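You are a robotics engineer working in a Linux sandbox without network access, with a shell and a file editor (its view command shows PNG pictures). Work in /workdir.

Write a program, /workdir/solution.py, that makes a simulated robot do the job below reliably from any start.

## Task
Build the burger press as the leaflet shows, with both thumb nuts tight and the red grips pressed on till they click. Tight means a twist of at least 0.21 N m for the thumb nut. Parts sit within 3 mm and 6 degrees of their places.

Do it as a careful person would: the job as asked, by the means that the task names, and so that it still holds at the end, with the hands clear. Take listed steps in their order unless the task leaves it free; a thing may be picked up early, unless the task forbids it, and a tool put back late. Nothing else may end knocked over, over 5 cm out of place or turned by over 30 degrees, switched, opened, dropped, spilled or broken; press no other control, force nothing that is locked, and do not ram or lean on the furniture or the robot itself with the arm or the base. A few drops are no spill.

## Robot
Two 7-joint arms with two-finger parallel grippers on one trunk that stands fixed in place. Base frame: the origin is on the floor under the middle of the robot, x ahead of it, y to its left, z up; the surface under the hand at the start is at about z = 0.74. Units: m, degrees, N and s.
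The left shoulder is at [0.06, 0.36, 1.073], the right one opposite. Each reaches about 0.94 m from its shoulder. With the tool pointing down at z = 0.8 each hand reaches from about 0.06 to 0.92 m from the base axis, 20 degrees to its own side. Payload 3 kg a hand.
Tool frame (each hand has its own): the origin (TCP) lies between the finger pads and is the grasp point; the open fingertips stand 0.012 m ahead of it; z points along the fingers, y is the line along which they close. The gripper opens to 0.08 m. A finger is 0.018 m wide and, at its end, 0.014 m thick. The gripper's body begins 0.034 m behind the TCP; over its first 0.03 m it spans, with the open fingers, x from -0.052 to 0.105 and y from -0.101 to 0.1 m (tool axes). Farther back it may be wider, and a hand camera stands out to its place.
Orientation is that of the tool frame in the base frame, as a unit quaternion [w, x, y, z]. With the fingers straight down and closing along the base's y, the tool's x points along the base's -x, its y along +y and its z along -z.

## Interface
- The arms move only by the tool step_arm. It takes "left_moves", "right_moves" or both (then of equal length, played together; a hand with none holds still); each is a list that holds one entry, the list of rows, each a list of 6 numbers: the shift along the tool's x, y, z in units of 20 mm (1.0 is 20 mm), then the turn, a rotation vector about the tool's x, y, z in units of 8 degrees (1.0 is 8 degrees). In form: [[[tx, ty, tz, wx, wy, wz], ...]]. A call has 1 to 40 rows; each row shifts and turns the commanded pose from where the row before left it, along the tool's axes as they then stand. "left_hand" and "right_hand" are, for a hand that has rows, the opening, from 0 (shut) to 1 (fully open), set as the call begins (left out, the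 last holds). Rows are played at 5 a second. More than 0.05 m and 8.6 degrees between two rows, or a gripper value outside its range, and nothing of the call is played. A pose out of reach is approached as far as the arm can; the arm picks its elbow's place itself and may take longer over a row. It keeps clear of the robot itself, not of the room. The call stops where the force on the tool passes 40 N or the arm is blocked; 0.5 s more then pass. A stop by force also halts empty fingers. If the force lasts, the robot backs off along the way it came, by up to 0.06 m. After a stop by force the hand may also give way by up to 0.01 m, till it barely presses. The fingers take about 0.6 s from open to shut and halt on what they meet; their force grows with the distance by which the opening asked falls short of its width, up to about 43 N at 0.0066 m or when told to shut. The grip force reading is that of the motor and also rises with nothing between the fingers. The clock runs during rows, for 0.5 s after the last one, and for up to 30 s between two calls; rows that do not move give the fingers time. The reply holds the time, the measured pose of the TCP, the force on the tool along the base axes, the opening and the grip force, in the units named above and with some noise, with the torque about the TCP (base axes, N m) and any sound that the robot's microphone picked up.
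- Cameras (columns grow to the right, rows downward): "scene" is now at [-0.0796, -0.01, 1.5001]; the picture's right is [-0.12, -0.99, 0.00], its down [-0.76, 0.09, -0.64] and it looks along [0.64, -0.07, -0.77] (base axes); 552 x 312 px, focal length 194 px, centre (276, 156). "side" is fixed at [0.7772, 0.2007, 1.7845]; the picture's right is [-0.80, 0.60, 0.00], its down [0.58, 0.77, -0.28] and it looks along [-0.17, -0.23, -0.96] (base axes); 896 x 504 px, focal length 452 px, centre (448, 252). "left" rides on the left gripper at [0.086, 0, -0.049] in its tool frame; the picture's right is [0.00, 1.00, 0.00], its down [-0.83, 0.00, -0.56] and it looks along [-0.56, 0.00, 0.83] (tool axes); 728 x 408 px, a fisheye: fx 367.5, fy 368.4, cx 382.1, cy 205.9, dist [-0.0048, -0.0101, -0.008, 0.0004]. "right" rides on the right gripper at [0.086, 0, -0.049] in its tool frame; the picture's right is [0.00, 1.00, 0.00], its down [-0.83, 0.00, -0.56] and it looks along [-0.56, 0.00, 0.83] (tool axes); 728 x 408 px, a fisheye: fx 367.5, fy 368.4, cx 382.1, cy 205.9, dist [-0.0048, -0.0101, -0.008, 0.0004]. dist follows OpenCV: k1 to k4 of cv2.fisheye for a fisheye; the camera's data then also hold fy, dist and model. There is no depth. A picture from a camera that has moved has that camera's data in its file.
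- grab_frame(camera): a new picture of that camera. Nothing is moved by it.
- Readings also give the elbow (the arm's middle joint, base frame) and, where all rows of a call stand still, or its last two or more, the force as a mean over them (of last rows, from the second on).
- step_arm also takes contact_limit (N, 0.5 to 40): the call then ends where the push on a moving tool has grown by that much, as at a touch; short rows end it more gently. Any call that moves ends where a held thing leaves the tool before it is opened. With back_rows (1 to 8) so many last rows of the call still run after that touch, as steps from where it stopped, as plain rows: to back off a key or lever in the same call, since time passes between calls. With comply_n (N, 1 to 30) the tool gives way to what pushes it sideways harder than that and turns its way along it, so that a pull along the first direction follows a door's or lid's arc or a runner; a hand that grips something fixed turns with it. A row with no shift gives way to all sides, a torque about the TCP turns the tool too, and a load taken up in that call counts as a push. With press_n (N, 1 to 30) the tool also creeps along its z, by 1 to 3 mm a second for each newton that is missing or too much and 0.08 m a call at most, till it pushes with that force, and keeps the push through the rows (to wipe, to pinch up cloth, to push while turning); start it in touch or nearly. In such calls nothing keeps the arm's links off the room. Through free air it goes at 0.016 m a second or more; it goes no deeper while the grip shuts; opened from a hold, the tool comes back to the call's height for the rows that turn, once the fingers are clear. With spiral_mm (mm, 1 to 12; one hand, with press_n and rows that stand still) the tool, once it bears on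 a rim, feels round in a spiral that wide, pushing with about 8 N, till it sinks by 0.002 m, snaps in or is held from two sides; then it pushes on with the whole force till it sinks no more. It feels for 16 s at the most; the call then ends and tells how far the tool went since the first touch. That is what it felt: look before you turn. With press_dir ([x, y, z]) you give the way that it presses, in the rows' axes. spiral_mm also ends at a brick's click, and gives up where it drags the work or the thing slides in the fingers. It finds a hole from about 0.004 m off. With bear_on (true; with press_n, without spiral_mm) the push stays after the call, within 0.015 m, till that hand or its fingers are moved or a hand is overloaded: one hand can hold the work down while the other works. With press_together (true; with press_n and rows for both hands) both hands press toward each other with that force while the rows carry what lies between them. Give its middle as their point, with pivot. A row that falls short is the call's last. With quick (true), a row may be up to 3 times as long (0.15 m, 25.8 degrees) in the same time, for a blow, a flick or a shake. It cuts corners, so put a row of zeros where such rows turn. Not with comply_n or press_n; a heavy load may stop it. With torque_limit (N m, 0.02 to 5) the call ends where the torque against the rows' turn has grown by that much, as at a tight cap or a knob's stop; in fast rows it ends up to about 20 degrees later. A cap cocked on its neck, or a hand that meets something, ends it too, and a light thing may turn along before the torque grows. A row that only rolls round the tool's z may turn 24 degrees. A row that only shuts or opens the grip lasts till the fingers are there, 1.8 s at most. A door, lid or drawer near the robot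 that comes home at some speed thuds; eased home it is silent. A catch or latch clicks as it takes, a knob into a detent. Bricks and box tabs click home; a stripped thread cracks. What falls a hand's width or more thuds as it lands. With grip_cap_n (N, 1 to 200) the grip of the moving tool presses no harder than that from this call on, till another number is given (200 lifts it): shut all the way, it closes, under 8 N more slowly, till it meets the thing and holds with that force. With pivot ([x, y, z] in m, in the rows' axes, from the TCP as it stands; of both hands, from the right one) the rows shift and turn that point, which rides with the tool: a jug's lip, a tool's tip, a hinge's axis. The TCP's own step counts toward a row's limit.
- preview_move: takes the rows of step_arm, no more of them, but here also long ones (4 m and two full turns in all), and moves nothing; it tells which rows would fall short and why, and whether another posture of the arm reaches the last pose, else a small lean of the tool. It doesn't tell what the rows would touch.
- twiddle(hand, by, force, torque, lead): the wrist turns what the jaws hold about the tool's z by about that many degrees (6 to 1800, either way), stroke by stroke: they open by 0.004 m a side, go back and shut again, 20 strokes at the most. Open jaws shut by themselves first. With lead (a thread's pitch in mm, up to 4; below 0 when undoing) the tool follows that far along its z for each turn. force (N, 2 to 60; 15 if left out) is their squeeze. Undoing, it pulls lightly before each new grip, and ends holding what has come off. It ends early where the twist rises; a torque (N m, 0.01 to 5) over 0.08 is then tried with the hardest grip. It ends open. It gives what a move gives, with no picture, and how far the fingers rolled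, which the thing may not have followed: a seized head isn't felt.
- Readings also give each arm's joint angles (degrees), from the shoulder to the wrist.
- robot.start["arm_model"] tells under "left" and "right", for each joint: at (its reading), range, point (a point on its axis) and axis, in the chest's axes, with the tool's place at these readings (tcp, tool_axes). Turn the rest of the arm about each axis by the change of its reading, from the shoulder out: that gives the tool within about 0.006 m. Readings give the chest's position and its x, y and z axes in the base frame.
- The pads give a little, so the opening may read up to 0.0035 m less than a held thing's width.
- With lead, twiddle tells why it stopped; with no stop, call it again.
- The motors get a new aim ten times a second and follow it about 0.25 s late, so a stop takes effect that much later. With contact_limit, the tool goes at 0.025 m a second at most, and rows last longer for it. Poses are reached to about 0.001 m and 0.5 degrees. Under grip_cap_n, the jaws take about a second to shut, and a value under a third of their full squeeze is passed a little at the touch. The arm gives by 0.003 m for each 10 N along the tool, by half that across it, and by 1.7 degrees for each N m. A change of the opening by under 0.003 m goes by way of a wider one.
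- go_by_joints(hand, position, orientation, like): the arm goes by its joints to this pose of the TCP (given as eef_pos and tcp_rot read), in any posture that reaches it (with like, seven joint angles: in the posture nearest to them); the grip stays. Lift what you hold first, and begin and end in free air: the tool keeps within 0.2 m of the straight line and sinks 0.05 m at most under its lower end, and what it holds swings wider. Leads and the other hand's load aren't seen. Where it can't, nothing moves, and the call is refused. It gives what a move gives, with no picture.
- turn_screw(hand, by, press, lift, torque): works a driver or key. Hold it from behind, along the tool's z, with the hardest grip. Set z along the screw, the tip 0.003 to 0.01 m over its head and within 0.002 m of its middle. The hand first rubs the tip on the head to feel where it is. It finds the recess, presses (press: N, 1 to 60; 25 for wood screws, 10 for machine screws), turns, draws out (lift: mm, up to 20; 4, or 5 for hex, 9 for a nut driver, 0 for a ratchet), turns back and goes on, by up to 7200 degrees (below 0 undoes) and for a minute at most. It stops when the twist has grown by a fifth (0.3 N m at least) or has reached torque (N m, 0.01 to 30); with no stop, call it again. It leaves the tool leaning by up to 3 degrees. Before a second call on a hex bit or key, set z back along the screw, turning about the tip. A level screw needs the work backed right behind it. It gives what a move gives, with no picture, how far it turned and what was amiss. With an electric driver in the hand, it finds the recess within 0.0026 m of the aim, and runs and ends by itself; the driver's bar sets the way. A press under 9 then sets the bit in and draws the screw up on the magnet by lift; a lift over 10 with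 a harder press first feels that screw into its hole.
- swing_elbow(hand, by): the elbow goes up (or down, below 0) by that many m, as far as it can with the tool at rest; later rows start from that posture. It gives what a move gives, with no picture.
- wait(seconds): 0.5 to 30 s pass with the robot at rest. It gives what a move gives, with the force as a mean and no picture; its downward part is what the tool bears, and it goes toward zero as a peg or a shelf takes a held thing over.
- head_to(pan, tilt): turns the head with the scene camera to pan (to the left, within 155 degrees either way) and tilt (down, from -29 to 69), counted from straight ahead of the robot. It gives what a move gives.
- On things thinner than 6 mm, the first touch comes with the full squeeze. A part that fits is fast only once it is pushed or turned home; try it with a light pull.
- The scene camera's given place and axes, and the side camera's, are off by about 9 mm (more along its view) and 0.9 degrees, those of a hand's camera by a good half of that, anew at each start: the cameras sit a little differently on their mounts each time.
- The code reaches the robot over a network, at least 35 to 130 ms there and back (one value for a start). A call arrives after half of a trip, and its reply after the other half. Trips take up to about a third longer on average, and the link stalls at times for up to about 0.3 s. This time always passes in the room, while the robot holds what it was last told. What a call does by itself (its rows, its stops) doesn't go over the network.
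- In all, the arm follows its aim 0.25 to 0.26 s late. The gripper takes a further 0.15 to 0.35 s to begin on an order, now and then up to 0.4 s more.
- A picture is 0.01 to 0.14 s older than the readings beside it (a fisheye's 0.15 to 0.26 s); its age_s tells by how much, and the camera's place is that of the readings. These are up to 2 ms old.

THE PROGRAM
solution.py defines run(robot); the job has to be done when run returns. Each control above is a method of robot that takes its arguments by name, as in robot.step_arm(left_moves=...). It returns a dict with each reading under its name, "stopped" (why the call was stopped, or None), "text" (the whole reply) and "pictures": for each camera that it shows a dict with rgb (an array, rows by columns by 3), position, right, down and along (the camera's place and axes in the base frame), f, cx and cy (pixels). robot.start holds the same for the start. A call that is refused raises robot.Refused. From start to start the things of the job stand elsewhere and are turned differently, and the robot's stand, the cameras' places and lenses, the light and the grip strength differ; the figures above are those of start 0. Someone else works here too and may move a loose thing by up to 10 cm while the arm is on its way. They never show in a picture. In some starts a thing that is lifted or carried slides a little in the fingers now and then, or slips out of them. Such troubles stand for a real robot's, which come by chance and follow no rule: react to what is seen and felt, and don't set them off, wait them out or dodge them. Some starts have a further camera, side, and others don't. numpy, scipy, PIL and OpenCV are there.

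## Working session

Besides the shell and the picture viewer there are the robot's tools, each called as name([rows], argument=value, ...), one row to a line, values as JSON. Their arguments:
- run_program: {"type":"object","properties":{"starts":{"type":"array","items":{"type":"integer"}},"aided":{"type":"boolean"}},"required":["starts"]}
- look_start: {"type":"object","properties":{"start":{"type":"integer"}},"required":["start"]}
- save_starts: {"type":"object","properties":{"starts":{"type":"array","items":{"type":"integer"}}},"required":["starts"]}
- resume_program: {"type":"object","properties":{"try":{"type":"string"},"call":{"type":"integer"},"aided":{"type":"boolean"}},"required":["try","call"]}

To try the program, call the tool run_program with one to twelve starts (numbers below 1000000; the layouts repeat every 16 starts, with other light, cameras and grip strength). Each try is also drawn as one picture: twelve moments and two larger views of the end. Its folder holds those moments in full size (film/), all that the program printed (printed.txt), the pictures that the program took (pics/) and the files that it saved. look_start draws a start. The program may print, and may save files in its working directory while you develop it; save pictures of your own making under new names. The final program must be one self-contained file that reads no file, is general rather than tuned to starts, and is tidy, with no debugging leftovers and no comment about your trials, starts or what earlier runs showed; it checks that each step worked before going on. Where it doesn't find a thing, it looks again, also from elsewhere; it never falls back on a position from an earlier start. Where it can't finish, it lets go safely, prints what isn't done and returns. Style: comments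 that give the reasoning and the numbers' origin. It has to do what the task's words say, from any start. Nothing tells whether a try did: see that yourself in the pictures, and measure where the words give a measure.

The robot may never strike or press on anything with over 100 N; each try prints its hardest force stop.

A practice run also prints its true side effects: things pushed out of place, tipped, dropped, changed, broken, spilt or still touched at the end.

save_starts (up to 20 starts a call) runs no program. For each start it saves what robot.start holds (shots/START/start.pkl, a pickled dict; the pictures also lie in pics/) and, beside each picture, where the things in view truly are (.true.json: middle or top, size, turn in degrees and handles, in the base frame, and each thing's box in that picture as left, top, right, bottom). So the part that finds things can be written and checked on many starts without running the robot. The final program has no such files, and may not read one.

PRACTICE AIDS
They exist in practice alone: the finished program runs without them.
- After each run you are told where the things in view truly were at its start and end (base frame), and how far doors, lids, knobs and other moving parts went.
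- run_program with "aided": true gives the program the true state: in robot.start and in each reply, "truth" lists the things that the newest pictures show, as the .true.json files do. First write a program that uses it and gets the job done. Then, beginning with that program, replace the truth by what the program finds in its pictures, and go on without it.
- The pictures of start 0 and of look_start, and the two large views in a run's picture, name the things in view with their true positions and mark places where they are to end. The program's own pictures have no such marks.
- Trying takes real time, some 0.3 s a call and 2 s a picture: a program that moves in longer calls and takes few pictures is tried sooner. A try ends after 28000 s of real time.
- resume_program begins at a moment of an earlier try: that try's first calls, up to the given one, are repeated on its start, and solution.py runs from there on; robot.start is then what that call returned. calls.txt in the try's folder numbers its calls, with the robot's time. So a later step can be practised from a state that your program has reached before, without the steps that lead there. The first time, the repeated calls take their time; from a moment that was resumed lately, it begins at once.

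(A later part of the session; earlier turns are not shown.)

```bash
cd /workdir; cat src/f_plan.py src/g_bench.py
```

```text
# ---------------------------------------------------------------- reach and room

SHOULDER = {"left": np.array([0.06, 0.36, 1.073]), "right": np.array([0.06, -0.36, 1.073])}
DOWN = turn(Y, 180)             # fingers straight down, closing along y
SPINS = np.array([pose_of(rotation=turn(Z, angle)) for angle in range(0, 360, 10)])
GAP = 0.003                     # the least that the hand keeps from anything
PLAYS = (0.01, 0.006, 0.004)    # between an open finger and the part, the more the better


def posture(hand, tools):
    """How an arm stands, elbow up, with its tool at these poses; the sizes are the arm model's.

    Gives the wrist's centre, the axis that the wrist bends about, and the last three joints.
    """
    x, y, z, position = np.moveaxis(tools[..., :3, :], -1, 0)
    flange = position - 0.207 * z
    forearm = unit(flange - SHOULDER[hand])
    level = unit(np.cross(Z, forearm))
    for _ in range(6):
        # With its wrist nearly straight, the arm swings the elbow rather than rolls the forearm.
        out = unit(forearm - z * dot(forearm, z) + 0.6 * np.cross(z, level) * dot(forearm, z) ** 4)
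        wrist = flange - 0.088 * out
        span = np.linalg.norm(wrist - SHOULDER[hand], axis=-1, keepdims=True)
        along = (wrist - SHOULDER[hand]) / span
        dip = np.arccos(np.clip((0.3928 ** 2 + span ** 2 - 0.3266 ** 2) / (0.7856 * span), -1, 1)) + 0.211
        forearm = along * np.cos(dip) + np.cross(unit(np.cross(Z, along)), along) * np.sin(dip)
    hinge, mirror = np.cross(out, z), -1 if hand == "left" else 1
    fifth, sixth, seventh = np.degrees([np.arccos(np.clip(dot(hinge, level), -1, 1)),
                                        np.arctan2(dot(forearm, out), dot(forearm, z)),
                                        np.arctan2(mirror * dot(out, y), -dot(out, x))])[..., 0]
    return wrist, hinge, fifth, sixth, (seventh + 225) % 360 - 180      # counted from mid-range, -45


def strain(hand, tools):
    """What these tool poses cost an arm; infinite beyond its reach or near its joints' ends."""
    wrist, _, fifth, sixth, seventh = posture(hand, tools)
    span = np.linalg.norm(wrist - SHOULDER[hand], axis=-1)      # 0.719 with the arm stretched
    tilt = np.degrees(np.arccos(np.clip(-tools[..., 2, 2], -1, 1)))
    cost = ((tilt / 30) ** 2 + span + (np.maximum(span - 0.68, 0) / 0.025) ** 2 + (fifth / 80) ** 4
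            + (np.maximum(25 - sixth, 0) / 25) ** 2 + (seventh / 115) ** 4)
    possible = (span < 0.715) & (fifth < 110) & (sixth > -20) & (abs(seventh) < 135)
    return np.where(possible, cost, np.inf)


def hand_boxes(opening):
    """The low and the high corners of boxes round one half of the hand (y > 0), in the tool frame."""
    pad = opening / 2
    boxes = np.array([(-0.008, pad, -0.008, 0.008, pad + 0.016, 0.01),          # fingertip
                      (-0.011, pad, -0.02, 0.011, pad + 0.022, -0.008),         # finger
                      (-0.011, pad, -0.034, 0.011, pad + 0.028, -0.02),
                      (-0.021, 0, -0.11, 0.021, 0.101, -0.034),                 # body
                      (-0.027, 0, -0.11, 0.027, 0.065, -0.058),                 # which swells toward
                      (-0.031, 0, -0.11, 0.031, 0.03, -0.078),                  # its flange
                      (-0.053, 0, -0.11, -0.021, 0.018, -0.046),                # box on its back
                      (0.021, 0, -0.11, 0.07, 0.016, -0.064),                   # camera's stalk
                      (0.067, 0, -0.12, 0.116, 0.022, -0.041),                  # camera
                      (-0.046, 0, -0.2, 0.046, 0.101, -0.108)])                 # last link
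    return boxes[:, :3], boxes[:, 3:]


def hand_corners(opening):
    half = np.array([list(itertools.product(*np.transpose(box))) for box in zip(*hand_boxes(opening))])
    return np.concatenate([half, half * [1, -1, 1]], 1)


def closeness(gaps):
    """What it costs to pass things by these gaps; from 12 mm on, nothing."""
    return np.where(gaps < GAP, np.inf, 2 * np.maximum(1 - gaps / 0.012, 0) ** 2)


class Room:
    """What a hand may run into near one point.

    All things stand on the table, so a hand that has room at a pose also has room above it.
    """

    def __init__(self, table, things, point):
        clouds = [to_world(thing.pose, thing.shape.surface) for thing in things] + [table.clutter]
        clouds = [cloud[np.linalg.norm(cloud - point, axis=1) < 0.34] for cloud in clouds]
        self.table, self.points, self.count = table, np.vstack(clouds), len(clouds)
        self.owner = np.repeat(np.arange(len(clouds)), [len(cloud) for cloud in clouds])

    def ground(self, tools, opening):
        """What it costs to come this close to the table or the mat."""
        corners = np.einsum("nij,bcj->nbci", tools[:, :3, :3], hand_corners(opening)) + tools[:, None, None, :3, 3]
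        gaps = (corners[..., 2] - self.table.level(corners, margin=GAP)).min(-1)
        return np.where(gaps[:, 0] < GAP, np.inf, closeness(0.6 * gaps[:, 1:]).sum(1))

    def cost(self, hand, tool, opening):
        """What it costs to come this close to the things and the clutter."""
        local = to_local(tool, self.points)
        local[:, 1] = abs(local[:, 1])
        near = (local[:, 2] < 0.022) & (local[:, 1] < 0.115) & (abs(local[:, 0] - 0.032) < 0.097)
        low, high = hand_boxes(opening)
        outside = np.maximum(np.maximum(low - local[near, None], local[near, None] - high), 0)
        gaps = np.ones(self.count)
        np.minimum.at(gaps, self.owner[near], np.sqrt((outside ** 2).sum(-1).min(1)))
        # The wrist is a drum 0.16 m long and 0.058 m in radius, and less well placed than the hand.
        wrist, hinge = posture(hand, tool)[:2]
        offsets = self.points - wrist
        offsets -= np.clip(offsets @ hinge, -0.08, 0.08)[:, None] * hinge
        lowest = wrist[2] - 0.08 * abs(hinge[2]) - MAT_Z
        wrist_gap = min(np.sqrt((offsets ** 2).sum(1).min(initial=1)), lowest) - 0.058
        # The clutter is drawn generously, so the hand may go right up to it if nothing else will do.
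        squeeze = 6 * max(1 - gaps[-1] / 0.016, 0) ** 2 if gaps[-1] > 0 else np.inf
        blocked = sum(distance(tool, bump) < 0.022 and min(abs(np.diag(tool.T @ bump)[1:3])) > 0.95
                      for bump in self.table.bumps)
        return closeness(np.r_[gaps[:-1], 0.3 * wrist_gap]).sum() + squeeze + 8 * blocked


# ---------------------------------------------------------------- choosing how to hold a part

# Where the pads may hold a part: from which height, to which, its width there, and the heights
# on its axis that the tool may aim at.
HOLDS = {"disc": (0, 0.0103, 0.052, (0.005, 0.0137, 0.015, 0.0165)),
         "ring": (0, 0.04, 0.059, (0.02, 0.03, 0.038)),
         "plunger": (0.02, 0.089, 0.0118, (0.05, 0.07, 0.083)),
         "tube": (0, 0.07, 0.02, (0.05, 0.061, 0.068)),
         "bar": (0, 0.012, 0.03, (0.0137, 0.015, 0.0165)),
         "nut": (0.006, 0.018, 0.031, (0.012, 0.016, 0.019)),
         "grip": (0.015, 0.026, 0.036, (0.02, 0.025))}


def width_of(kind):
    return HOLDS[kind][2]


def touch(kind, tool):
    """Over what length the pads of a tool at this pose, in a part's frame, touch the part."""
    low, high, width, _ = HOLDS[kind]
    lines = np.outer(np.linspace(low, high, 100), Z) + X * tool[0, 3] * (kind == "bar") + Y * [[[width / 2]], [[-width / 2]]]
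    x, _, z = np.moveaxis(to_local(tool, lines), -1, 0)
    return ((abs(x) < 0.007) & (z > -0.008) & (z < 0.012)).mean(1).min() * (high - low)


@functools.cache
def holds_of(kind):
    """Tool poses in a part's frame, closing square to its axis, and what each costs in firmness."""
    holds, costs = [], []
    # The bar may be held a little off its middle: the pads bear the torque of its 3.5 N.
    asides = (0, -0.015, 0.015) if kind == "bar" else (0,)
    for pitch, height, back, aside in itertools.product(range(-176, 180, 8), HOLDS[kind][3], (0, 0.005, 0.009), asides):
        rotation = turn(Y, pitch) @ DOWN
        tool = pose_of(Z * height + X * aside - back * rotation[:, 2], rotation)
        if touch(kind, tool) > 0.0055 and (back == 0 or abs(pitch) > 20):
            holds.append(tool)
            costs.append(2 * max(1 - touch(kind, tool) / 0.012, 0) + 60 * (back + abs(aside)))
    return np.array(holds), np.array(costs)


@functools.cache
def pinches():
    """Holds that do for sliding the bar: anywhere along it, even with the pads a little askew."""
    holds, tips = [], hand_corners(width_of("bar") + 2 * PLAYS[-1])[0]
    for pitch, roll, aside in itertools.product(range(-24, 25, 8), (-10, -8, -5, 0, 5, 8, 10), np.linspace(-0.135, 0.135, 11)):
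        rotation = turn(X, roll) @ turn(Y, pitch) @ DOWN
        holds.append(pose_of((aside, 0, GAP + 0.0004 - (tips @ rotation[2]).min()), rotation))
    holds, touches = np.array(holds), np.array([touch("bar", tool) for tool in holds])
    costs = 5 * (1 - touches / 0.012) + 15 * abs(holds[:, 0, 3])
    return holds[touches > 0.002], costs[touches > 0.002]


def alike_poses(kind, pose):
    """The poses in which a part looks just as it does in this one."""
    across = np.cross(Z, pose[:3, 2])
    if kind != "bar" and np.linalg.norm(across) > 0.1:      # one of them has its y axis level
        pose = pose_of(pose[:3, 3], np.column_stack([np.cross(unit(across), pose[:3, 2]), unit(across), pose[:3, 2]]))
    poses = pose @ (SPINS[::18] if kind == "bar" else SPINS)
    if kind in ENDS_ALIKE and pose[2, 2] < 0.5:
        poses = np.vstack([poses, poses @ pose_of(Z * SHAPES[kind].height, turn(X, 180))])
    return poses


class Site:
    """The ways in which the hands can hold a part at one place.

    The part may be at any of the poses.  The fingers are open by one of the plays on each side,
    and the arm has to reach up by rise from there as well.
    """

    def __init__(self, kind, poses, holds, room, plays, rise=0.05):
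        self.poses, self.holds, self.room, self.tools = poses, holds, room, poses @ holds[:, None]
        self.openings = [min(width_of(kind) + 2 * play, 0.08) for play in plays]
        self.bounds, self.solved = {}, {}
        for hand in HANDS:
            bounds, downward = np.full(self.tools.shape[:2], np.inf), self.tools[..., 2, 2] < -0.1
            bounds[downward] = strain(hand, self.tools[downward])
            reached = np.isfinite(bounds)
            tools = self.tools[reached]
            bounds[reached] = (np.maximum(bounds[reached], strain(hand, moved(tools, Z * rise)))
                               + room.ground(tools, self.openings[-1]))
            self.bounds[hand] = bounds

    def best(self, hand, hold):
        """The lowest cost of a hold here, with the part's pose and the opening that go with it."""
        if (hand, hold) not in self.solved:
            best, bounds = (np.inf, None, None), self.bounds[hand][hold]
            for index, opening in itertools.product(np.argsort(bounds), self.openings):
                if bounds[index] >= best[0]:
                    break
                tool = self.tools[hold, index]
                cost = bounds[index] + self.room.cost(hand, tool, opening)
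                if cost < best[0] and np.isfinite(self.room.ground(tool[None], opening)[0]):
                    best = cost, self.poses[index], opening
            self.solved[hand, hold] = best
        return self.solved[hand, hold]


# The start and the goal are the part's poses; the hold is the tool's pose in the part's frame.
Plan = collections.namedtuple("Plan", "cost hand hold opening start goal")
NO_PLAN = Plan(np.inf, None, None, None, None, None)


def plan_carry(source, target, costs):
    """The best way to pick a part up at one site so that it can be set down at the other."""
    best = NO_PLAN
    for hand in HANDS:
        bounds = source.bounds[hand].min(1) + target.bounds[hand].min(1) + costs
        for hold in np.argsort(bounds):
            if bounds[hold] >= best.cost:
                break
            cost, start, opening = source.best(hand, hold)
            if cost + costs[hold] + target.bounds[hand][hold].min() < best.cost:
                more, goal, _ = target.best(hand, hold)
                if cost + costs[hold] + more < best.cost:
                    best = Plan(cost + costs[hold] + more, hand, source.holds[hold], opening, start, goal)
    return best


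# ---------------------------------------------------------------- the state of the work

# A part's place: how far along the base, and three heights of its foot above the base's foot:
# where it may first catch on its way down, where it is let go, and where it comes to rest.
Seat = collections.namedtuple("Seat", "kind along mouth let_go rest")
STEPS = [[Seat(kind, along / 1000, *heights) for along in places] for kind, places, *heights in (
    ("disc", PEGS, 0.0233, 0.019, 0.019),
    ("ring", PEGS, 0.0293, 0.019, 0.019),
    ("plunger", PEGS, 0.059, 0.0293, 0.0293),
    ("tube", POSTS, 0.131, 0.035, 0.019),       # any lower, the post would meet the palm
    ("bar", (0,), 0.131, 0.089, 0.089),
    ("nut", POSTS, 0.131, 0.109, 0.101),        # its thread takes 8 mm above the bar
    ("grip", PEGS, 0.1223, 0.111, 0.111))]
GOES_ONTO = {"ring": "disc", "plunger": "ring", "grip": "plunger"}
AWKWARD, HOPELESS = 7, 100      # costs of plans; an easy one costs 2 to 4
STEEPEST = 50                   # fitted at a steeper pitch, a part would be out of the camera's sight


class Bench:
    """What is known of the table, the press so far and the loose parts; plans the next move."""

    def __init__(self, table):
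        self.table, self.base, self.built, self.loose = table, None, {}, []

    @property
    def press(self):
        return [self.base, *self.built.values()] if self.base else []

    @property
    def things(self):
        return self.press + self.loose

    @property
    def clear_height(self):
        return max(to_world(thing.pose, thing.shape.corners)[:, 2].max() for thing in self.things) + 0.018

    def missing(self):
        counts = collections.Counter(thing.kind for thing in self.things)
        return {kind: count - counts[kind] for kind, count in KIT.items() if counts[kind] < count}

    def take_stock(self, views):
        """Keeps what the views still show where it was, and looks for the rest."""
        if self.base:
            base = Thing("base", self.base.pose)
            close, built = best_views(base.middle, views), list(self.built.values())
            fit([base], close, built)
            settle(base, close, built, self.table)
            if agreement([base], close, built) < 0.3:
                base = next(iter(find("base", 1, views, self.table, [])), self.base)
            self.move_press(min(base.pose @ SPINS[::18], key=lambda pose: -pose[:3, 0] @ self.base.pose[:3, 0]))
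        else:
            self.base = next(iter(find("base", 1, views, self.table, [])), None)
        self.loose = [thing for thing in self.loose if still_there(thing, views, self.things, self.table)]
        for kind, count in self.missing().items():
            if kind not in SIGNS:
                self.loose += find(kind, count * (kind == "bar"), views, self.table, self.things)
        self.table.map_clutter(views, self.things)
        for kind, count in self.missing().items():
            if kind in SIGNS:
                self.loose += find(kind, count, views, self.table, self.things)
        self.table.map_clutter(views, self.things)

    def move_press(self, pose):
        step = pose @ np.linalg.inv(self.base.pose)
        for thing in self.press:
            thing.pose = step @ thing.pose

    def seat_pose(self, seat, height):
        return self.base.pose @ pose_of((seat.along, 0, height))

    def site(self, thing, holds, plays=PLAYS, rise=0.05, without=None):
        others = [other for other in self.things if other not in (thing, without)]
        room = Room(self.table, others + [thing], thing.middle)
        return Site(thing.kind, alike_poses(thing.kind, thing.pose), holds, room, plays, rise)

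    def seat_site(self, seat, holds, without=None):
        thing = Thing(seat.kind, self.seat_pose(seat, seat.let_go))
        return self.site(thing, holds, PLAYS[-1:], 0.15 - seat.let_go, without)

    def plan_fitting(self, seats):
        """The part to take next, its seat, and the plan for it; that costs infinity if there is none."""
        kind = seats[0].kind
        holds, costs = holds_of(kind)
        parts = [thing for thing in self.loose if thing.kind == kind]
        sources, goals = [self.site(part, holds) for part in parts], [self.seat_site(seat, holds) for seat in seats]
        plans = [[plan_carry(source, goal, costs + steepness(holds)) for goal in goals] for source in sources]
        table = np.array([[min(plan.cost, HOPELESS) for plan in row] for row in plans])
        part, seat = min(zip(*linear_sum_assignment(table)), key=lambda pair: table[pair])
        return parts[part], seats[seat], plans[part][seat]

    def free_spots(self, without, count=8):
        """Roomy places on bare, level ground, near the press and well within reach."""
        ground = grid_at(0)
        taken = (self.table.depth > 0) | footprints([thing for thing in self.things if thing is not without])
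        room = ndimage.distance_transform_edt(~taken) * CELL
        level = abs(self.table.off_mat(ground)) > without.shape.height / 2 + without.shape.radius
        far = np.linalg.norm(GRID - (self.base.middle[:2] * [0.5, 0.5] + [0.28, 0]), axis=-1)
        merit = np.where(level & (room > 0.06) & (self.table.off_mat(ground) < 0.1) & (GRID[..., 0] > 0.42),
                         2 * np.minimum(room, 0.13) - far, -np.inf)
        for _ in range(count):
            cell = np.unravel_index(np.argmax(merit), merit.shape)
            if np.isfinite(merit[cell]):
                yield ground[cell]
                merit[np.linalg.norm(GRID - GRID[cell], axis=-1) < 0.08] = -np.inf

    def resting_places(self, part):
        """Where a part could be set down: upright at first, then in each way that it can lie."""
        spots = list(self.free_spots(part))
        for tilt in (0, *FALLEN[part.kind]):
            yield [self.table.rest(part.kind, spot, turn(Z, angle) @ turn(Y, tilt))
                   for spot in spots[:4 if tilt else None] for angle in range(0, 360 if tilt else 1, 45)]

    def plan_relay(self, part, seat):
        """A plan to set a part down elsewhere, if it can't well be fitted from where it is.

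        The cost includes the fitting.  If no place allows that yet, a step toward it will do.
        """
        holds, costs = holds_of(part.kind)
        source, goal = self.site(part, holds), self.seat_site(seat, holds, part)
        best = NO_PLAN
        for rank, places in enumerate(self.resting_places(part)):
            for place in places:
                between = self.site(place, holds, without=part)
                plan = plan_carry(source, between, costs)
                if plan.cost < best.cost:
                    later = min(plan_carry(between, goal, costs + steepness(holds)).cost, HOPELESS + 20 * rank)
                    best = cheaper(best, plan._replace(cost=plan.cost + later))
            if best.cost < HOPELESS:
                break
        return best

    def plan_slide(self, bar, seat):
        """A plan to slide the bar nearer, if it can't well be lifted from where it is."""
        (holds, costs), (slides, slide_costs) = holds_of("bar"), pinches()
        source, goal = self.site(bar, slides), self.seat_site(seat, holds, bar)
        others = [thing for thing in self.things if thing is not bar]
        blocked = ndimage.binary_dilation(footprints(others) | (self.table.depth > 0), round_kernel(0.009))
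        best = NO_PLAN
        for length, angle in itertools.product((0.03, 0.06, 0.1), range(90, 271, 45)):
            way = [Thing("bar", moved(bar.pose, heading(angle) * length * k / 3)) for k in (1, 2, 3)]
            ends = to_world(way[-1].pose, np.array([(0.1, 0, 0), (-0.1, 0, 0)]))
            if (footprints(way) & blocked).any() or (self.table.level(ends) != self.table.level(bar.middle)).any():
                continue
            plan = plan_carry(source, self.site(way[-1], slides, without=bar), slide_costs)
            later = plan_carry(self.site(way[-1], holds, without=bar), goal, costs + steepness(holds)).cost
            best = cheaper(best, plan._replace(cost=plan.cost + later + 10 * length))
        return best

    def plan_next(self, seats):
        """The part to take next, its seat (None if it is only to be put elsewhere), and the plan."""
        part, seat, direct = self.plan_fitting(seats)
        if direct.cost > AWKWARD:
            plan = (self.plan_slide if part.kind == "bar" else self.plan_relay)(part, seat)
            if plan.cost < 1.5 * direct.cost:
                return part, None, plan
        return part, seat, direct

    def best_pose(self, hand, part, hold, places):
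        """The best pose at one of these places for a part that is held like this; None if there is none."""
        sites = [self.site(place, hold[None], PLAYS[-1:], without=part) for place in places]
        return min([site.best(hand, 0) for site in sites], key=lambda best: best[0], default=(0, None))[1]


def cheaper(a, b):
    return a if a.cost <= b.cost else b


def steepness(holds):
    return np.where(-holds[:, 2, 2] > np.cos(np.radians(STEEPEST)), 0, np.inf)
```

```bash
cd /workdir; cat src/h_arm.py src/i_job.py
```

```text
# ---------------------------------------------------------------- moving an arm

ROW_SHIFT, ROW_TURN = 0.045, 8      # just under the most that a row may do
TOUCH = 6                           # newtons: well above the readings' noise, and too little to shift the base


class Trouble(Exception):
    """Something went otherwise than planned, so the table has to be looked over again."""


def backed(tool, length):
    return moved(tool, -length * tool[:3, 2])


def line(start, goal, stride=ROW_SHIFT):
    """Poses, a row apart, on the straight way to a goal."""
    twist, shift = turn_between(start, goal), goal[:3, 3] - start[:3, 3]
    count = int(max(np.linalg.norm(shift) / stride, np.linalg.norm(twist) / ROW_TURN)) + 1
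    return [pose_of(start[:3, 3] + share * shift, start[:3, :3] @ turn(twist, share))
            for share in np.arange(1, count + 1) / count]


def arc(hand, start, goal, count=0):
    """Poses on the straight way to a goal, turning the way round that the last joint allows."""
    ends = []
    for pose in (start, goal):
        lean = swing(-Z, pose[:3, 2])
        flat = lean.T @ pose[:3, :3] @ DOWN
        ends.append(np.r_[pose[:3, 3], np.degrees([*Rotation.from_matrix(lean).as_rotvec(), np.arctan2(flat[1, 0], flat[0, 0])])])
    ways = []
    for laps in (0, -1, 1):
        change = ends[1] - ends[0] + np.eye(7)[6] * 360 * laps
        rows = max(np.linalg.norm(change[:3]) / ROW_SHIFT, (np.linalg.norm(change[3:6]) + abs(change[6])) / ROW_TURN)
        steps = ends[0] + np.outer(np.linspace(0, 1, max(int(rows) + 1, count) + 1), change)
        way = np.array([pose_of(step[:3], turn(step[3:6], 1) @ turn(Z, step[6]) @ DOWN) for step in steps])
        ways.append((abs(posture(hand, way)[4]).max() + 0.01 * abs(change[6]), list(way[1:])))
    return min(ways, key=lambda entry: entry[0])[1]


def rows_of(start, poses):
    return [[*(to_local(a, b[:3, 3]) / 0.02).tolist(), *(turn_between(a, b) / 8).tolist()]
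            for a, b in zip([start] + poses, poses)]


class Arm:
    """One arm with its camera, and the part that it holds."""

    def __init__(self, robot, hand, reading):
        self.robot, self.hand, self.reading = robot, hand, reading      # the arms share the reading
        self.mount, self.wood = np.zeros(6), None
        self.load, self.hold = None, None

    @property
    def pose(self):
        w, x, y, z = self.reading[self.hand + "_tcp_rot"]
        return pose_of(self.reading[self.hand + "_eef_pos"], Rotation.from_quat([x, y, z, w]).as_matrix())

    @property
    def opening(self):
        return self.reading[self.hand + "_grip_width"]

    def call(self, control, **arguments):
        """Uses one of the robot's controls; tells why it stopped, if it did."""
        self.reading.update(getattr(self.robot, control)(**arguments))
        if self.load:
            self.load.pose = self.pose @ np.linalg.inv(self.hold)
            if self.opening < width_of(self.load.kind) - 0.006:
                kind, self.load = self.load.kind, None
                raise Trouble(f"the {kind} slipped out of the fingers")
        return self.reading["stopped"]

    def step(self, rows, opening=None, **options):
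        if opening is not None:
            options[self.hand + "_hand"] = float(min(opening / 0.08, 1))
        return self.call("step_arm", **{self.hand + "_moves": [rows]}, **options)

    def follow(self, poses, **options):
        """Goes through these poses, counting from where the tool truly is."""
        while poses:
            poses = line(self.pose, poses[0]) + poses[1:]
            if self.step(rows_of(self.pose, poses[:40]), **options):
                return self.reading["stopped"]
            poses = poses[40:]
        return None

    def glide(self, goal, limit=TOUCH, stride=0.005):
        """Goes slowly straight to a goal; tells whether it touched something on the way."""
        return bool(self.follow(line(self.pose, goal, stride), contact_limit=limit))

    def lifted(self, tool, clear):
        """A tool pose raised, if need be, until the hand and its load are above the clear height."""
        points = [to_world(tool, hand_corners(0.08).reshape(-1, 3)), [posture(self.hand, tool)[0] - 0.08 * Z]]
        if self.load:
            points.append(to_world(tool @ np.linalg.inv(self.hold), self.load.shape.corners))
        return moved(tool, Z * max(clear - np.vstack(points)[:, 2].min(), 0))

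    def rise(self, clear):
        goal = self.lifted(self.pose, clear)
        if distance(self.pose, goal) > 0.003 and self.follow(line(self.pose, goal, 0.015)):
            raise Trouble(f"the {self.hand} hand was held up as it rose")

    def travel(self, goal, clear, opening=None):
        """Rises over everything and goes across, to above a goal."""
        self.rise(clear)
        way = [self.pose] + [self.lifted(tool, clear) for tool in arc(self.hand, self.pose, self.lifted(goal, clear))]
        if self.follow([tool for a, b in zip(way, way[1:]) for tool in line(a, b)], opening=opening):
            raise Trouble(f"the {self.hand} arm was stopped on its way")
        if distance(self.pose, way[-1]) > 0.015 or np.linalg.norm(turn_between(self.pose, way[-1])) > 4:
            raise Trouble(f"the {self.hand} arm fell short")

    def set_fingers(self, opening):
        self.step([[0] * 6] * 2, opening)

    def let_go(self):
        """Opens a little and draws back along the fingers, so that they brush nothing."""
        self.load = None
        self.set_fingers(self.opening + 2 * PLAYS[-1] + 0.001)
        self.follow(line(self.pose, backed(self.pose, 0.045), 0.01))

    def look(self, settled=False):
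        if not settled:
            self.call("wait", seconds=0.5)      # a picture is up to 0.26 s older than the readings
        view = View(self.robot.grab_frame(camera=self.hand)["pictures"][self.hand], self.reading, self.hand, self.mount)
        if self.wood is not None:
            classify(view, self.wood)
        return view


# ---------------------------------------------------------------- the job

# Where the two cameras survey from: their place, the way they face (from straight ahead) and how
# far they look up from straight down.  Together they show each spot from above and from all sides.
SURVEY = (((0.38, 0.26, 1.10, 0, 28), (0.38, -0.20, 1.10, 0, 28)),
          ((0.42, 0.00, 1.08, 0, 22), (0.42, -0.52, 1.08, 0, 22)),
          ((0.62, 0.20, 1.09, -10, 12), (0.62, -0.30, 1.09, 10, 12)),
          ((0.60, 0.36, 1.06, -75, 30), (0.60, -0.56, 1.06, 75, 30)),
          ((0.76, 0.22, 1.10, -140, 8), (0.78, -0.48, 1.10, 140, 8)),
          ((0.66, 0.30, 1.04, -150, 40), (0.78, -0.17, 1.10, 150, 8)),
          ((0.60, -0.02, 1.06, -100, 10), (0.58, -0.50, 1.04, 120, 35)))
SURVEY_SHIFTS = ((0, 0, 0), (-0.04, 0.05, -0.02), (0.03, -0.04, 0.01), (-0.08, -0.02, 0.03))
PARKED = {"left": pose_of((0.42, 0.50, 1.08), DOWN), "right": pose_of((0.42, -0.52, 1.08), DOWN)}
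SEEN = 0.35                     # a part that is where it is expected scores more than this up close
NUT_TORQUE = 0.28               # a third over the 0.21 N m that count as tight
NUT_PITCH = 1.25                # mm, that of an M8 thread


class Job:
    def __init__(self, robot):
        reading = dict(robot.start)
        self.arms = {hand: Arm(robot, hand, reading) for hand in HANDS}
        self.bench, self.surveys, self.tight = None, 0, set()

    # ------------------------------------------------------------ looking

    def move_both(self, goals):
        arms = list(self.arms.values())
        count = max(len(arc(arm.hand, arm.pose, goals[arm.hand])) for arm in arms)
        rows = {arm.hand + "_moves": rows_of(arm.pose, arc(arm.hand, arm.pose, goals[arm.hand], count)) + [[0] * 6] * 3
                for arm in arms}
        for first in range(0, count + 3, 40):
            if arms[0].call("step_arm", **{name: [way[first:first + 40]] for name, way in rows.items()},
                            left_hand=1, right_hand=1):
                return

    def take_views(self):
        """Pictures of the whole table, from other places than the last time."""
        shift, views = SURVEY_SHIFTS[self.surveys % len(SURVEY_SHIFTS)], []
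        self.surveys += 1
        for cameras in SURVEY:
            goals = {}
            for hand, (*place, facing, up) in zip(HANDS, cameras):
                rotation = turn(Z, facing) @ turn(Y, 34.2 - up) @ DOWN
                goals[hand] = pose_of(np.add(place, shift) - rotation @ CAMERA_ON_TOOL[:3, 3], rotation)
            self.move_both(goals)
            views += [arm.look(settled=True) for arm in self.arms.values()]
        self.move_both(PARKED)
        return views

    def set_mounts(self, mounts, views):
        for hand, arm in self.arms.items():
            arm.mount = mounts[hand]
        for view in views:
            view.set_mount(mounts[view.hand])

    def first_survey(self):
        """Calibrates the cameras, maps the table and finds the kit."""
        views = self.take_views()
        mounts, spots = calibrate(views)
        self.set_mounts(mounts, views)
        for arm in self.arms.values():
            arm.wood = wood_tone([view for view in views if view.hand == arm.hand])
        for view in views:
            classify(view, self.arms[view.hand].wood)
        self.bench = Bench(Table(views, spots))
        self.bench.take_stock(views)
        refine_mounts(self.bench.things, views, mounts)
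        self.set_mounts(mounts, views)
        self.bench.take_stock(views)
        self.search(views)

    def search(self, views=()):
        """Surveys the table, and while parts are missing, once or twice more."""
        for _ in range(3):
            if views and not self.bench.missing():
                break
            views = [*views, *self.take_views()]
            self.bench.take_stock(views)
        if self.bench.base is None:
            raise Trouble("the base is nowhere to be seen")

    def check_loose(self, part, views):
        """Corrects a loose part's pose from close by, and makes sure that it is still there."""
        others, before = neighbours(part, self.bench.things), part.middle
        fit([part], views, others, slack=SLIDING if part.axis[2] > 0.9999 else (0.01, 0.01, 0.0003, 2, 2, 2))
        if credibility(part, views[-1:], others) < SEEN or np.linalg.norm(part.middle - before) > 0.008:
            raise Trouble(f"the {part.kind} isn't where it was")

    def check_press(self, view, hiding=()):
        """Follows the press, which slides easily and may rock on the mat's edge."""
        steady, shifted = Thing("base", self.bench.base.pose), Thing("base", self.bench.base.pose)
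        others = [*self.bench.built.values(), *hiding, *neighbours(steady, self.bench.loose)]
        # One picture tells height and tilt poorly, so they stay as they are while that fits.
        fit([steady], [view], others, (0.002, 0.001, 0.0005), SLIDING)
        fit([shifted], [view], others, slack=(0.01, 0.01, 0.001, 1, 1, 5))
        scores = [agreement([base], [view], others) for base in (steady, shifted)]
        if max(scores) < 0.3:
            raise Trouble("the base isn't where it was")
        self.bench.move_press((steady if scores[0] > 0.75 * scores[1] else shifted).pose)

    def check_hold(self, arm, view):
        """Measures how the part sits in the fingers; tells whether it has slid in them."""
        part, tool, others = arm.load, view.tool, ()
        expected = tool @ np.linalg.inv(arm.hold)
        steady = Thing(part.kind, expected)
        fit([steady], [view], others, (0.002, 0.001, 0.0005), (0.003, 0.001, 1e-5, 0.01, 0.01, 1), tool[:3, :3])
        # The pads leave it free to slide along them and to swing about the line between them.
        guesses = [Thing(part.kind, moved(turned(expected, turn(tool[:3, 1], swung), tool[:3, 3]), slid * tool[:3, 2]))
                   for swung, slid in ((0, 0), (0, 0.006), (-12, 0), (12, 0), (-25, 0), (25, 0))]
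        for guess in guesses:
            fit([guess], [view], others, slack=(0.01, 0.001, 0.005, 0.3, 10, 1), axes=tool[:3, :3])
        best = max(guesses, key=lambda guess: agreement([guess], [view]))
        slid = agreement([steady], [view]) < 0.8 * agreement([best], [view]) and agreement([best], [view]) > SEEN
        part.pose = (best if slid else steady).pose
        arm.hold = np.linalg.inv(part.pose) @ tool
        return slid

    # ------------------------------------------------------------ handling

    def free_arm(self, hand):
        """The arm that is to work, with the other one out of its way."""
        for arm in self.arms.values():
            if arm.hand != hand and distance(arm.pose, PARKED[arm.hand]) > 0.02:
                arm.travel(PARKED[arm.hand], self.bench.clear_height)
        return self.arms[hand]

    def reach(self, arm, goal):
        """Glides to a goal where nothing should be in the way, and remembers it if something is."""
        if arm.glide(goal) and distance(arm.pose, goal) > 0.002:
            self.bench.table.bumps.append(goal)
            raise Trouble(f"the {arm.hand} hand met something on its way down")

    def pick(self, arm, part, plan):
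        """Takes hold of a loose part, looking at it from above and again between the fingers."""
        part.pose, views = plan.start, []
        arm.travel(backed(part.pose @ plan.hold, 0.05), self.bench.clear_height, plan.opening)
        for away in (0.05, 0):
            self.reach(arm, backed(part.pose @ plan.hold, away))
            views.append(arm.look())
            self.check_loose(part, views)
        if distance(arm.pose, part.pose @ plan.hold) > 0.001:
            self.reach(arm, part.pose @ plan.hold)
        before = arm.pose
        arm.set_fingers(0)
        if not -0.0045 < arm.opening - width_of(part.kind) < 0.003:     # the pads give by up to 3.5 mm
            arm.set_fingers(plan.opening)
            raise Trouble(f"the fingers missed the {part.kind}")
        # In closing, the pads have centred the part between them and set it square to them.
        held = np.linalg.inv(before) @ part.pose
        if part.kind != "bar":
            held = turned(held, swing(held[:3, 2], held[:3, 2] * [1, 0, 1]), np.zeros(3))
            held = moved(held, -Y * held[1, 3])
        arm.load, arm.hold = part, np.linalg.inv(held)
        self.bench.loose.remove(part)

    def release(self, arm):
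        """Lets go of a part that has been set down loose."""
        part = arm.load
        arm.let_go()
        self.bench.loose.append(part)
        return part

    def set_down(self, arm, goal):
        """Puts the held part down at a free place."""
        arm.travel(moved(goal @ arm.hold, 0.03 * Z), self.bench.clear_height)
        self.check_hold(arm, arm.look())
        self.reach(arm, moved(goal @ arm.hold, 0.006 * Z))
        arm.glide(moved(goal @ arm.hold, -0.003 * Z), limit=3, stride=0.002)
        part = self.release(arm)
        part.pose = goal
        self.check_loose(part, [arm.look()])

    def slide(self, arm, plan):
        """Draws the bar over the ground; its friction comes to about 3 N."""
        arm.glide(moved(arm.pose, plan.goal[:3, 3] - plan.start[:3, 3] + 0.001 * Z), limit=12)
        part = self.release(arm)
        part.pose = moved(part.pose, Z * (plan.goal[2, 3] - part.pose[2, 3]))
        self.check_loose(part, [arm.look()])

    def aim(self, arm, seat, spin):
        """Looks at the held part and at its seat; gives the part's pose for letting it go there."""
        bench, part = self.bench, arm.load
        view = arm.look()
        slid = self.check_hold(arm, view)
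        self.check_press(view, [part])
        goal = bench.seat_pose(seat, seat.let_go) @ spin
        # What the part goes onto has some play in its own seat.
        for other, thing in bench.built.items():
            if other.along == seat.along and other.kind == GOES_ONTO.get(seat.kind):
                fit([thing], [view], bench.press + [part], (0.0015, 0.001, 0.0005), (0.001, 0.001, 1e-5, 0.01, 0.01, 1), goal[:3, :3])
                goal = moved(goal, goal[:3, :3] @ (to_local(goal, thing.pose[:3, 3]) * [1, 1, 0]))
        if slid:
            goal = bench.best_pose(arm.hand, part, arm.hold, [Thing(part.kind, goal)])
            if goal is None:
                raise Trouble(f"the {part.kind} has slid too far in the fingers")
            arm.travel(moved(goal @ arm.hold, Z * (seat.mouth - seat.let_go + 0.02)), bench.clear_height)
        return goal

    def lower(self, arm, seat, goal):
        """Lets the held part down into its seat by touch; tells whether it got there."""
        up, depth = goal[:3, 2], seat.mouth - seat.let_go
        # Each short step takes out what is left of the arm's own error.
        for above in (0.012, 0.007, 0.003):
            if arm.glide(moved(goal @ arm.hold, up * (depth + above))):
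                return False
        clicked, height = False, np.inf
        for limit in (TOUCH, TOUCH, TOUCH, 10, 15, 20):
            before, height = height, to_local(goal, arm.load.pose[:3, 3])[2]
            arm.glide(moved(arm.pose, -up * (height + (0 if seat.kind == "tube" else 0.003))), limit, 0.003)
            clicked |= "heard: snap" in arm.reading["text"]
            height = to_local(goal, arm.load.pose[:3, 3])[2]
            if clicked if seat.kind == "grip" else height < (0.004 if seat.kind == "nut" else 0.0022):
                return True
            if height > depth - 0.0025 or (seat.kind == "bar" and height > before - 0.001):
                arm.step([[0] * 6] * 2, press_n=10, spiral_mm=4, press_dir=(-up @ arm.pose[:3, :3]).tolist())
                clicked |= "heard: snap" in arm.reading["text"]
        return False

    def mount(self, arm, seat, goal):
        """Puts the held part in its seat, and checks that it stays there."""
        bench, part = self.bench, arm.load
        spin = pose_of(rotation=bench.base.pose[:3, :3].T @ goal[:3, :3])
        for _ in range(3):
            above = bench.seat_pose(seat, seat.mouth + 0.02) @ spin @ arm.hold
            arm.travel(above, bench.clear_height)
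            goal = self.aim(arm, seat, spin)
            spin = pose_of(rotation=bench.base.pose[:3, :3].T @ goal[:3, :3])
            if self.lower(arm, seat, goal):
                break
            arm.glide(moved(goal @ arm.hold, goal[:3, 2] * (seat.mouth - seat.let_go + 0.02)), limit=15)
        else:
            raise Trouble(f"the {part.kind} won't go into its place")
        arm.let_go()
        view = arm.look()
        self.check_press(view, [part])
        part.pose = place = bench.seat_pose(seat, seat.let_go if seat.kind == "nut" else seat.rest) @ spin
        fit([part], [view], bench.press, slack=SLIDING, axes=place[:3, :3])
        if agreement([part], [view], bench.press) < 0.25 or distance(part.pose, place) > 0.003:
            bench.loose.append(part)
            raise Trouble(f"the {part.kind} hasn't stayed in its place")
        bench.built[seat] = part

    def tighten(self, seat):
        """Runs a nut down its thread and does it up."""
        bench, nut = self.bench, self.bench.built[seat]
        hold = pose_of(0.016 * Z, DOWN)
        site = bench.site(nut, hold[None], PLAYS[1:2])
        (_, pose, opening), hand = min([(site.best(hand, 0), hand) for hand in HANDS], key=lambda entry: entry[0][0])
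        if pose is None:
            raise Trouble("a nut is out of reach")
        arm, nut.pose = self.free_arm(hand), pose
        arm.travel(backed(nut.pose @ hold, 0.04), bench.clear_height, opening)
        self.check_press(arm.look())
        spin = pose_of(rotation=bench.base.pose[:3, :3].T @ nut.pose[:3, :3])
        tool = bench.seat_pose(seat, to_local(bench.base.pose, nut.pose[:3, 3])[2]) @ spin @ hold
        for away in (0.012, 0.005, 0):
            self.reach(arm, backed(tool, away))
        arm.set_fingers(0)
        arm.glide(backed(arm.pose, -0.003), stride=0.002)       # onto the start of its thread
        stops = 0
        for _ in range(7):
            arm.call("twiddle", hand=hand, by=1080, force=15, torque=NUT_TORQUE, lead=NUT_PITCH)
            # It counts as tight once the torque has been reached twice in a row.
            stops = stops + 1 if "rose to the torque" in arm.reading["text"] else 0
            if stops == 2 or "nothing" in arm.reading["text"]:
                break
        height = to_local(bench.base.pose, arm.pose[:3, 3])[2] - hold[2, 3]
        nut.pose = bench.seat_pose(seat, height)
        arm.follow(line(arm.pose, backed(arm.pose, 0.04), 0.01))
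        if stops < 2 or height > seat.rest + 0.004:
            raise Trouble("a nut isn't tight yet")
        self.tight.add(seat)

    # ------------------------------------------------------------ the course of the work

    def advance(self, seats):
        """Does the next thing toward filling these seats."""
        kind = seats[0].kind
        if not any(thing.kind == kind for thing in self.bench.loose):
            raise Trouble(f"no {kind} is to be seen")
        part, seat, plan = self.bench.plan_next(seats)
        if plan.hand is None:
            raise Trouble(f"the {kind} can't be got at")
        arm = self.free_arm(plan.hand)
        self.pick(arm, part, plan)
        if seat:
            self.mount(arm, seat, plan.goal)
        elif kind == "bar":
            self.slide(arm, plan)
        else:
            self.set_down(arm, plan.goal)

    def empty_hands(self):
        """Sets down whatever is held, and brings both hands clear of the work."""
        for arm in self.arms.values():
            try:
                if arm.load:
                    part, places = arm.load, self.bench.resting_places(arm.load)
                    goals = (self.bench.best_pose(arm.hand, part, arm.hold, group) for group in places)
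                    goal = next((goal for goal in goals if goal is not None), None)
                    if goal is None:
                        goal = self.bench.table.rest(part.kind, next(self.bench.free_spots(part)), part.pose[:3, :3]).pose
                    self.set_down(arm, goal)
            except Trouble:
                if arm.load:
                    arm.glide(moved(arm.pose, -0.2 * Z))
                    self.release(arm)
        for arm in self.arms.values():
            with contextlib.suppress(Trouble):
                arm.travel(PARKED[arm.hand], self.bench.clear_height)

    def left_to_do(self, seats):
        return [seat for seat in seats if seat not in (self.tight if seat.kind == "nut" else self.bench.built)]

    def do_step(self, seats):
        """Fills the seats of one of the leaflet's steps; tells whether that worked."""
        for _ in range(4 * len(seats) + 4):
            empty = [seat for seat in seats if seat not in self.bench.built]
            try:
                if empty:
                    self.advance(empty)
                else:
                    self.tighten(self.left_to_do(seats)[0])
            except Trouble as trouble:
                print(f"Looking the table over again: {trouble}.")
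                self.empty_hands()
                self.search()
            if not self.left_to_do(seats):
                return True
        return False


def run(robot):
    job = Job(robot)
    try:
        job.first_survey()
        all(job.do_step(seats) for seats in STEPS)
    except (Trouble, robot.Refused) as trouble:
        print(f"Giving up: {trouble}.")
    job.empty_hands()
    undone = [f"{len(job.left_to_do(seats))} x {seats[0].kind}" for seats in STEPS if job.left_to_do(seats)]
    print("Not done: " + ", ".join(undone) if undone else "The press is built.")
```

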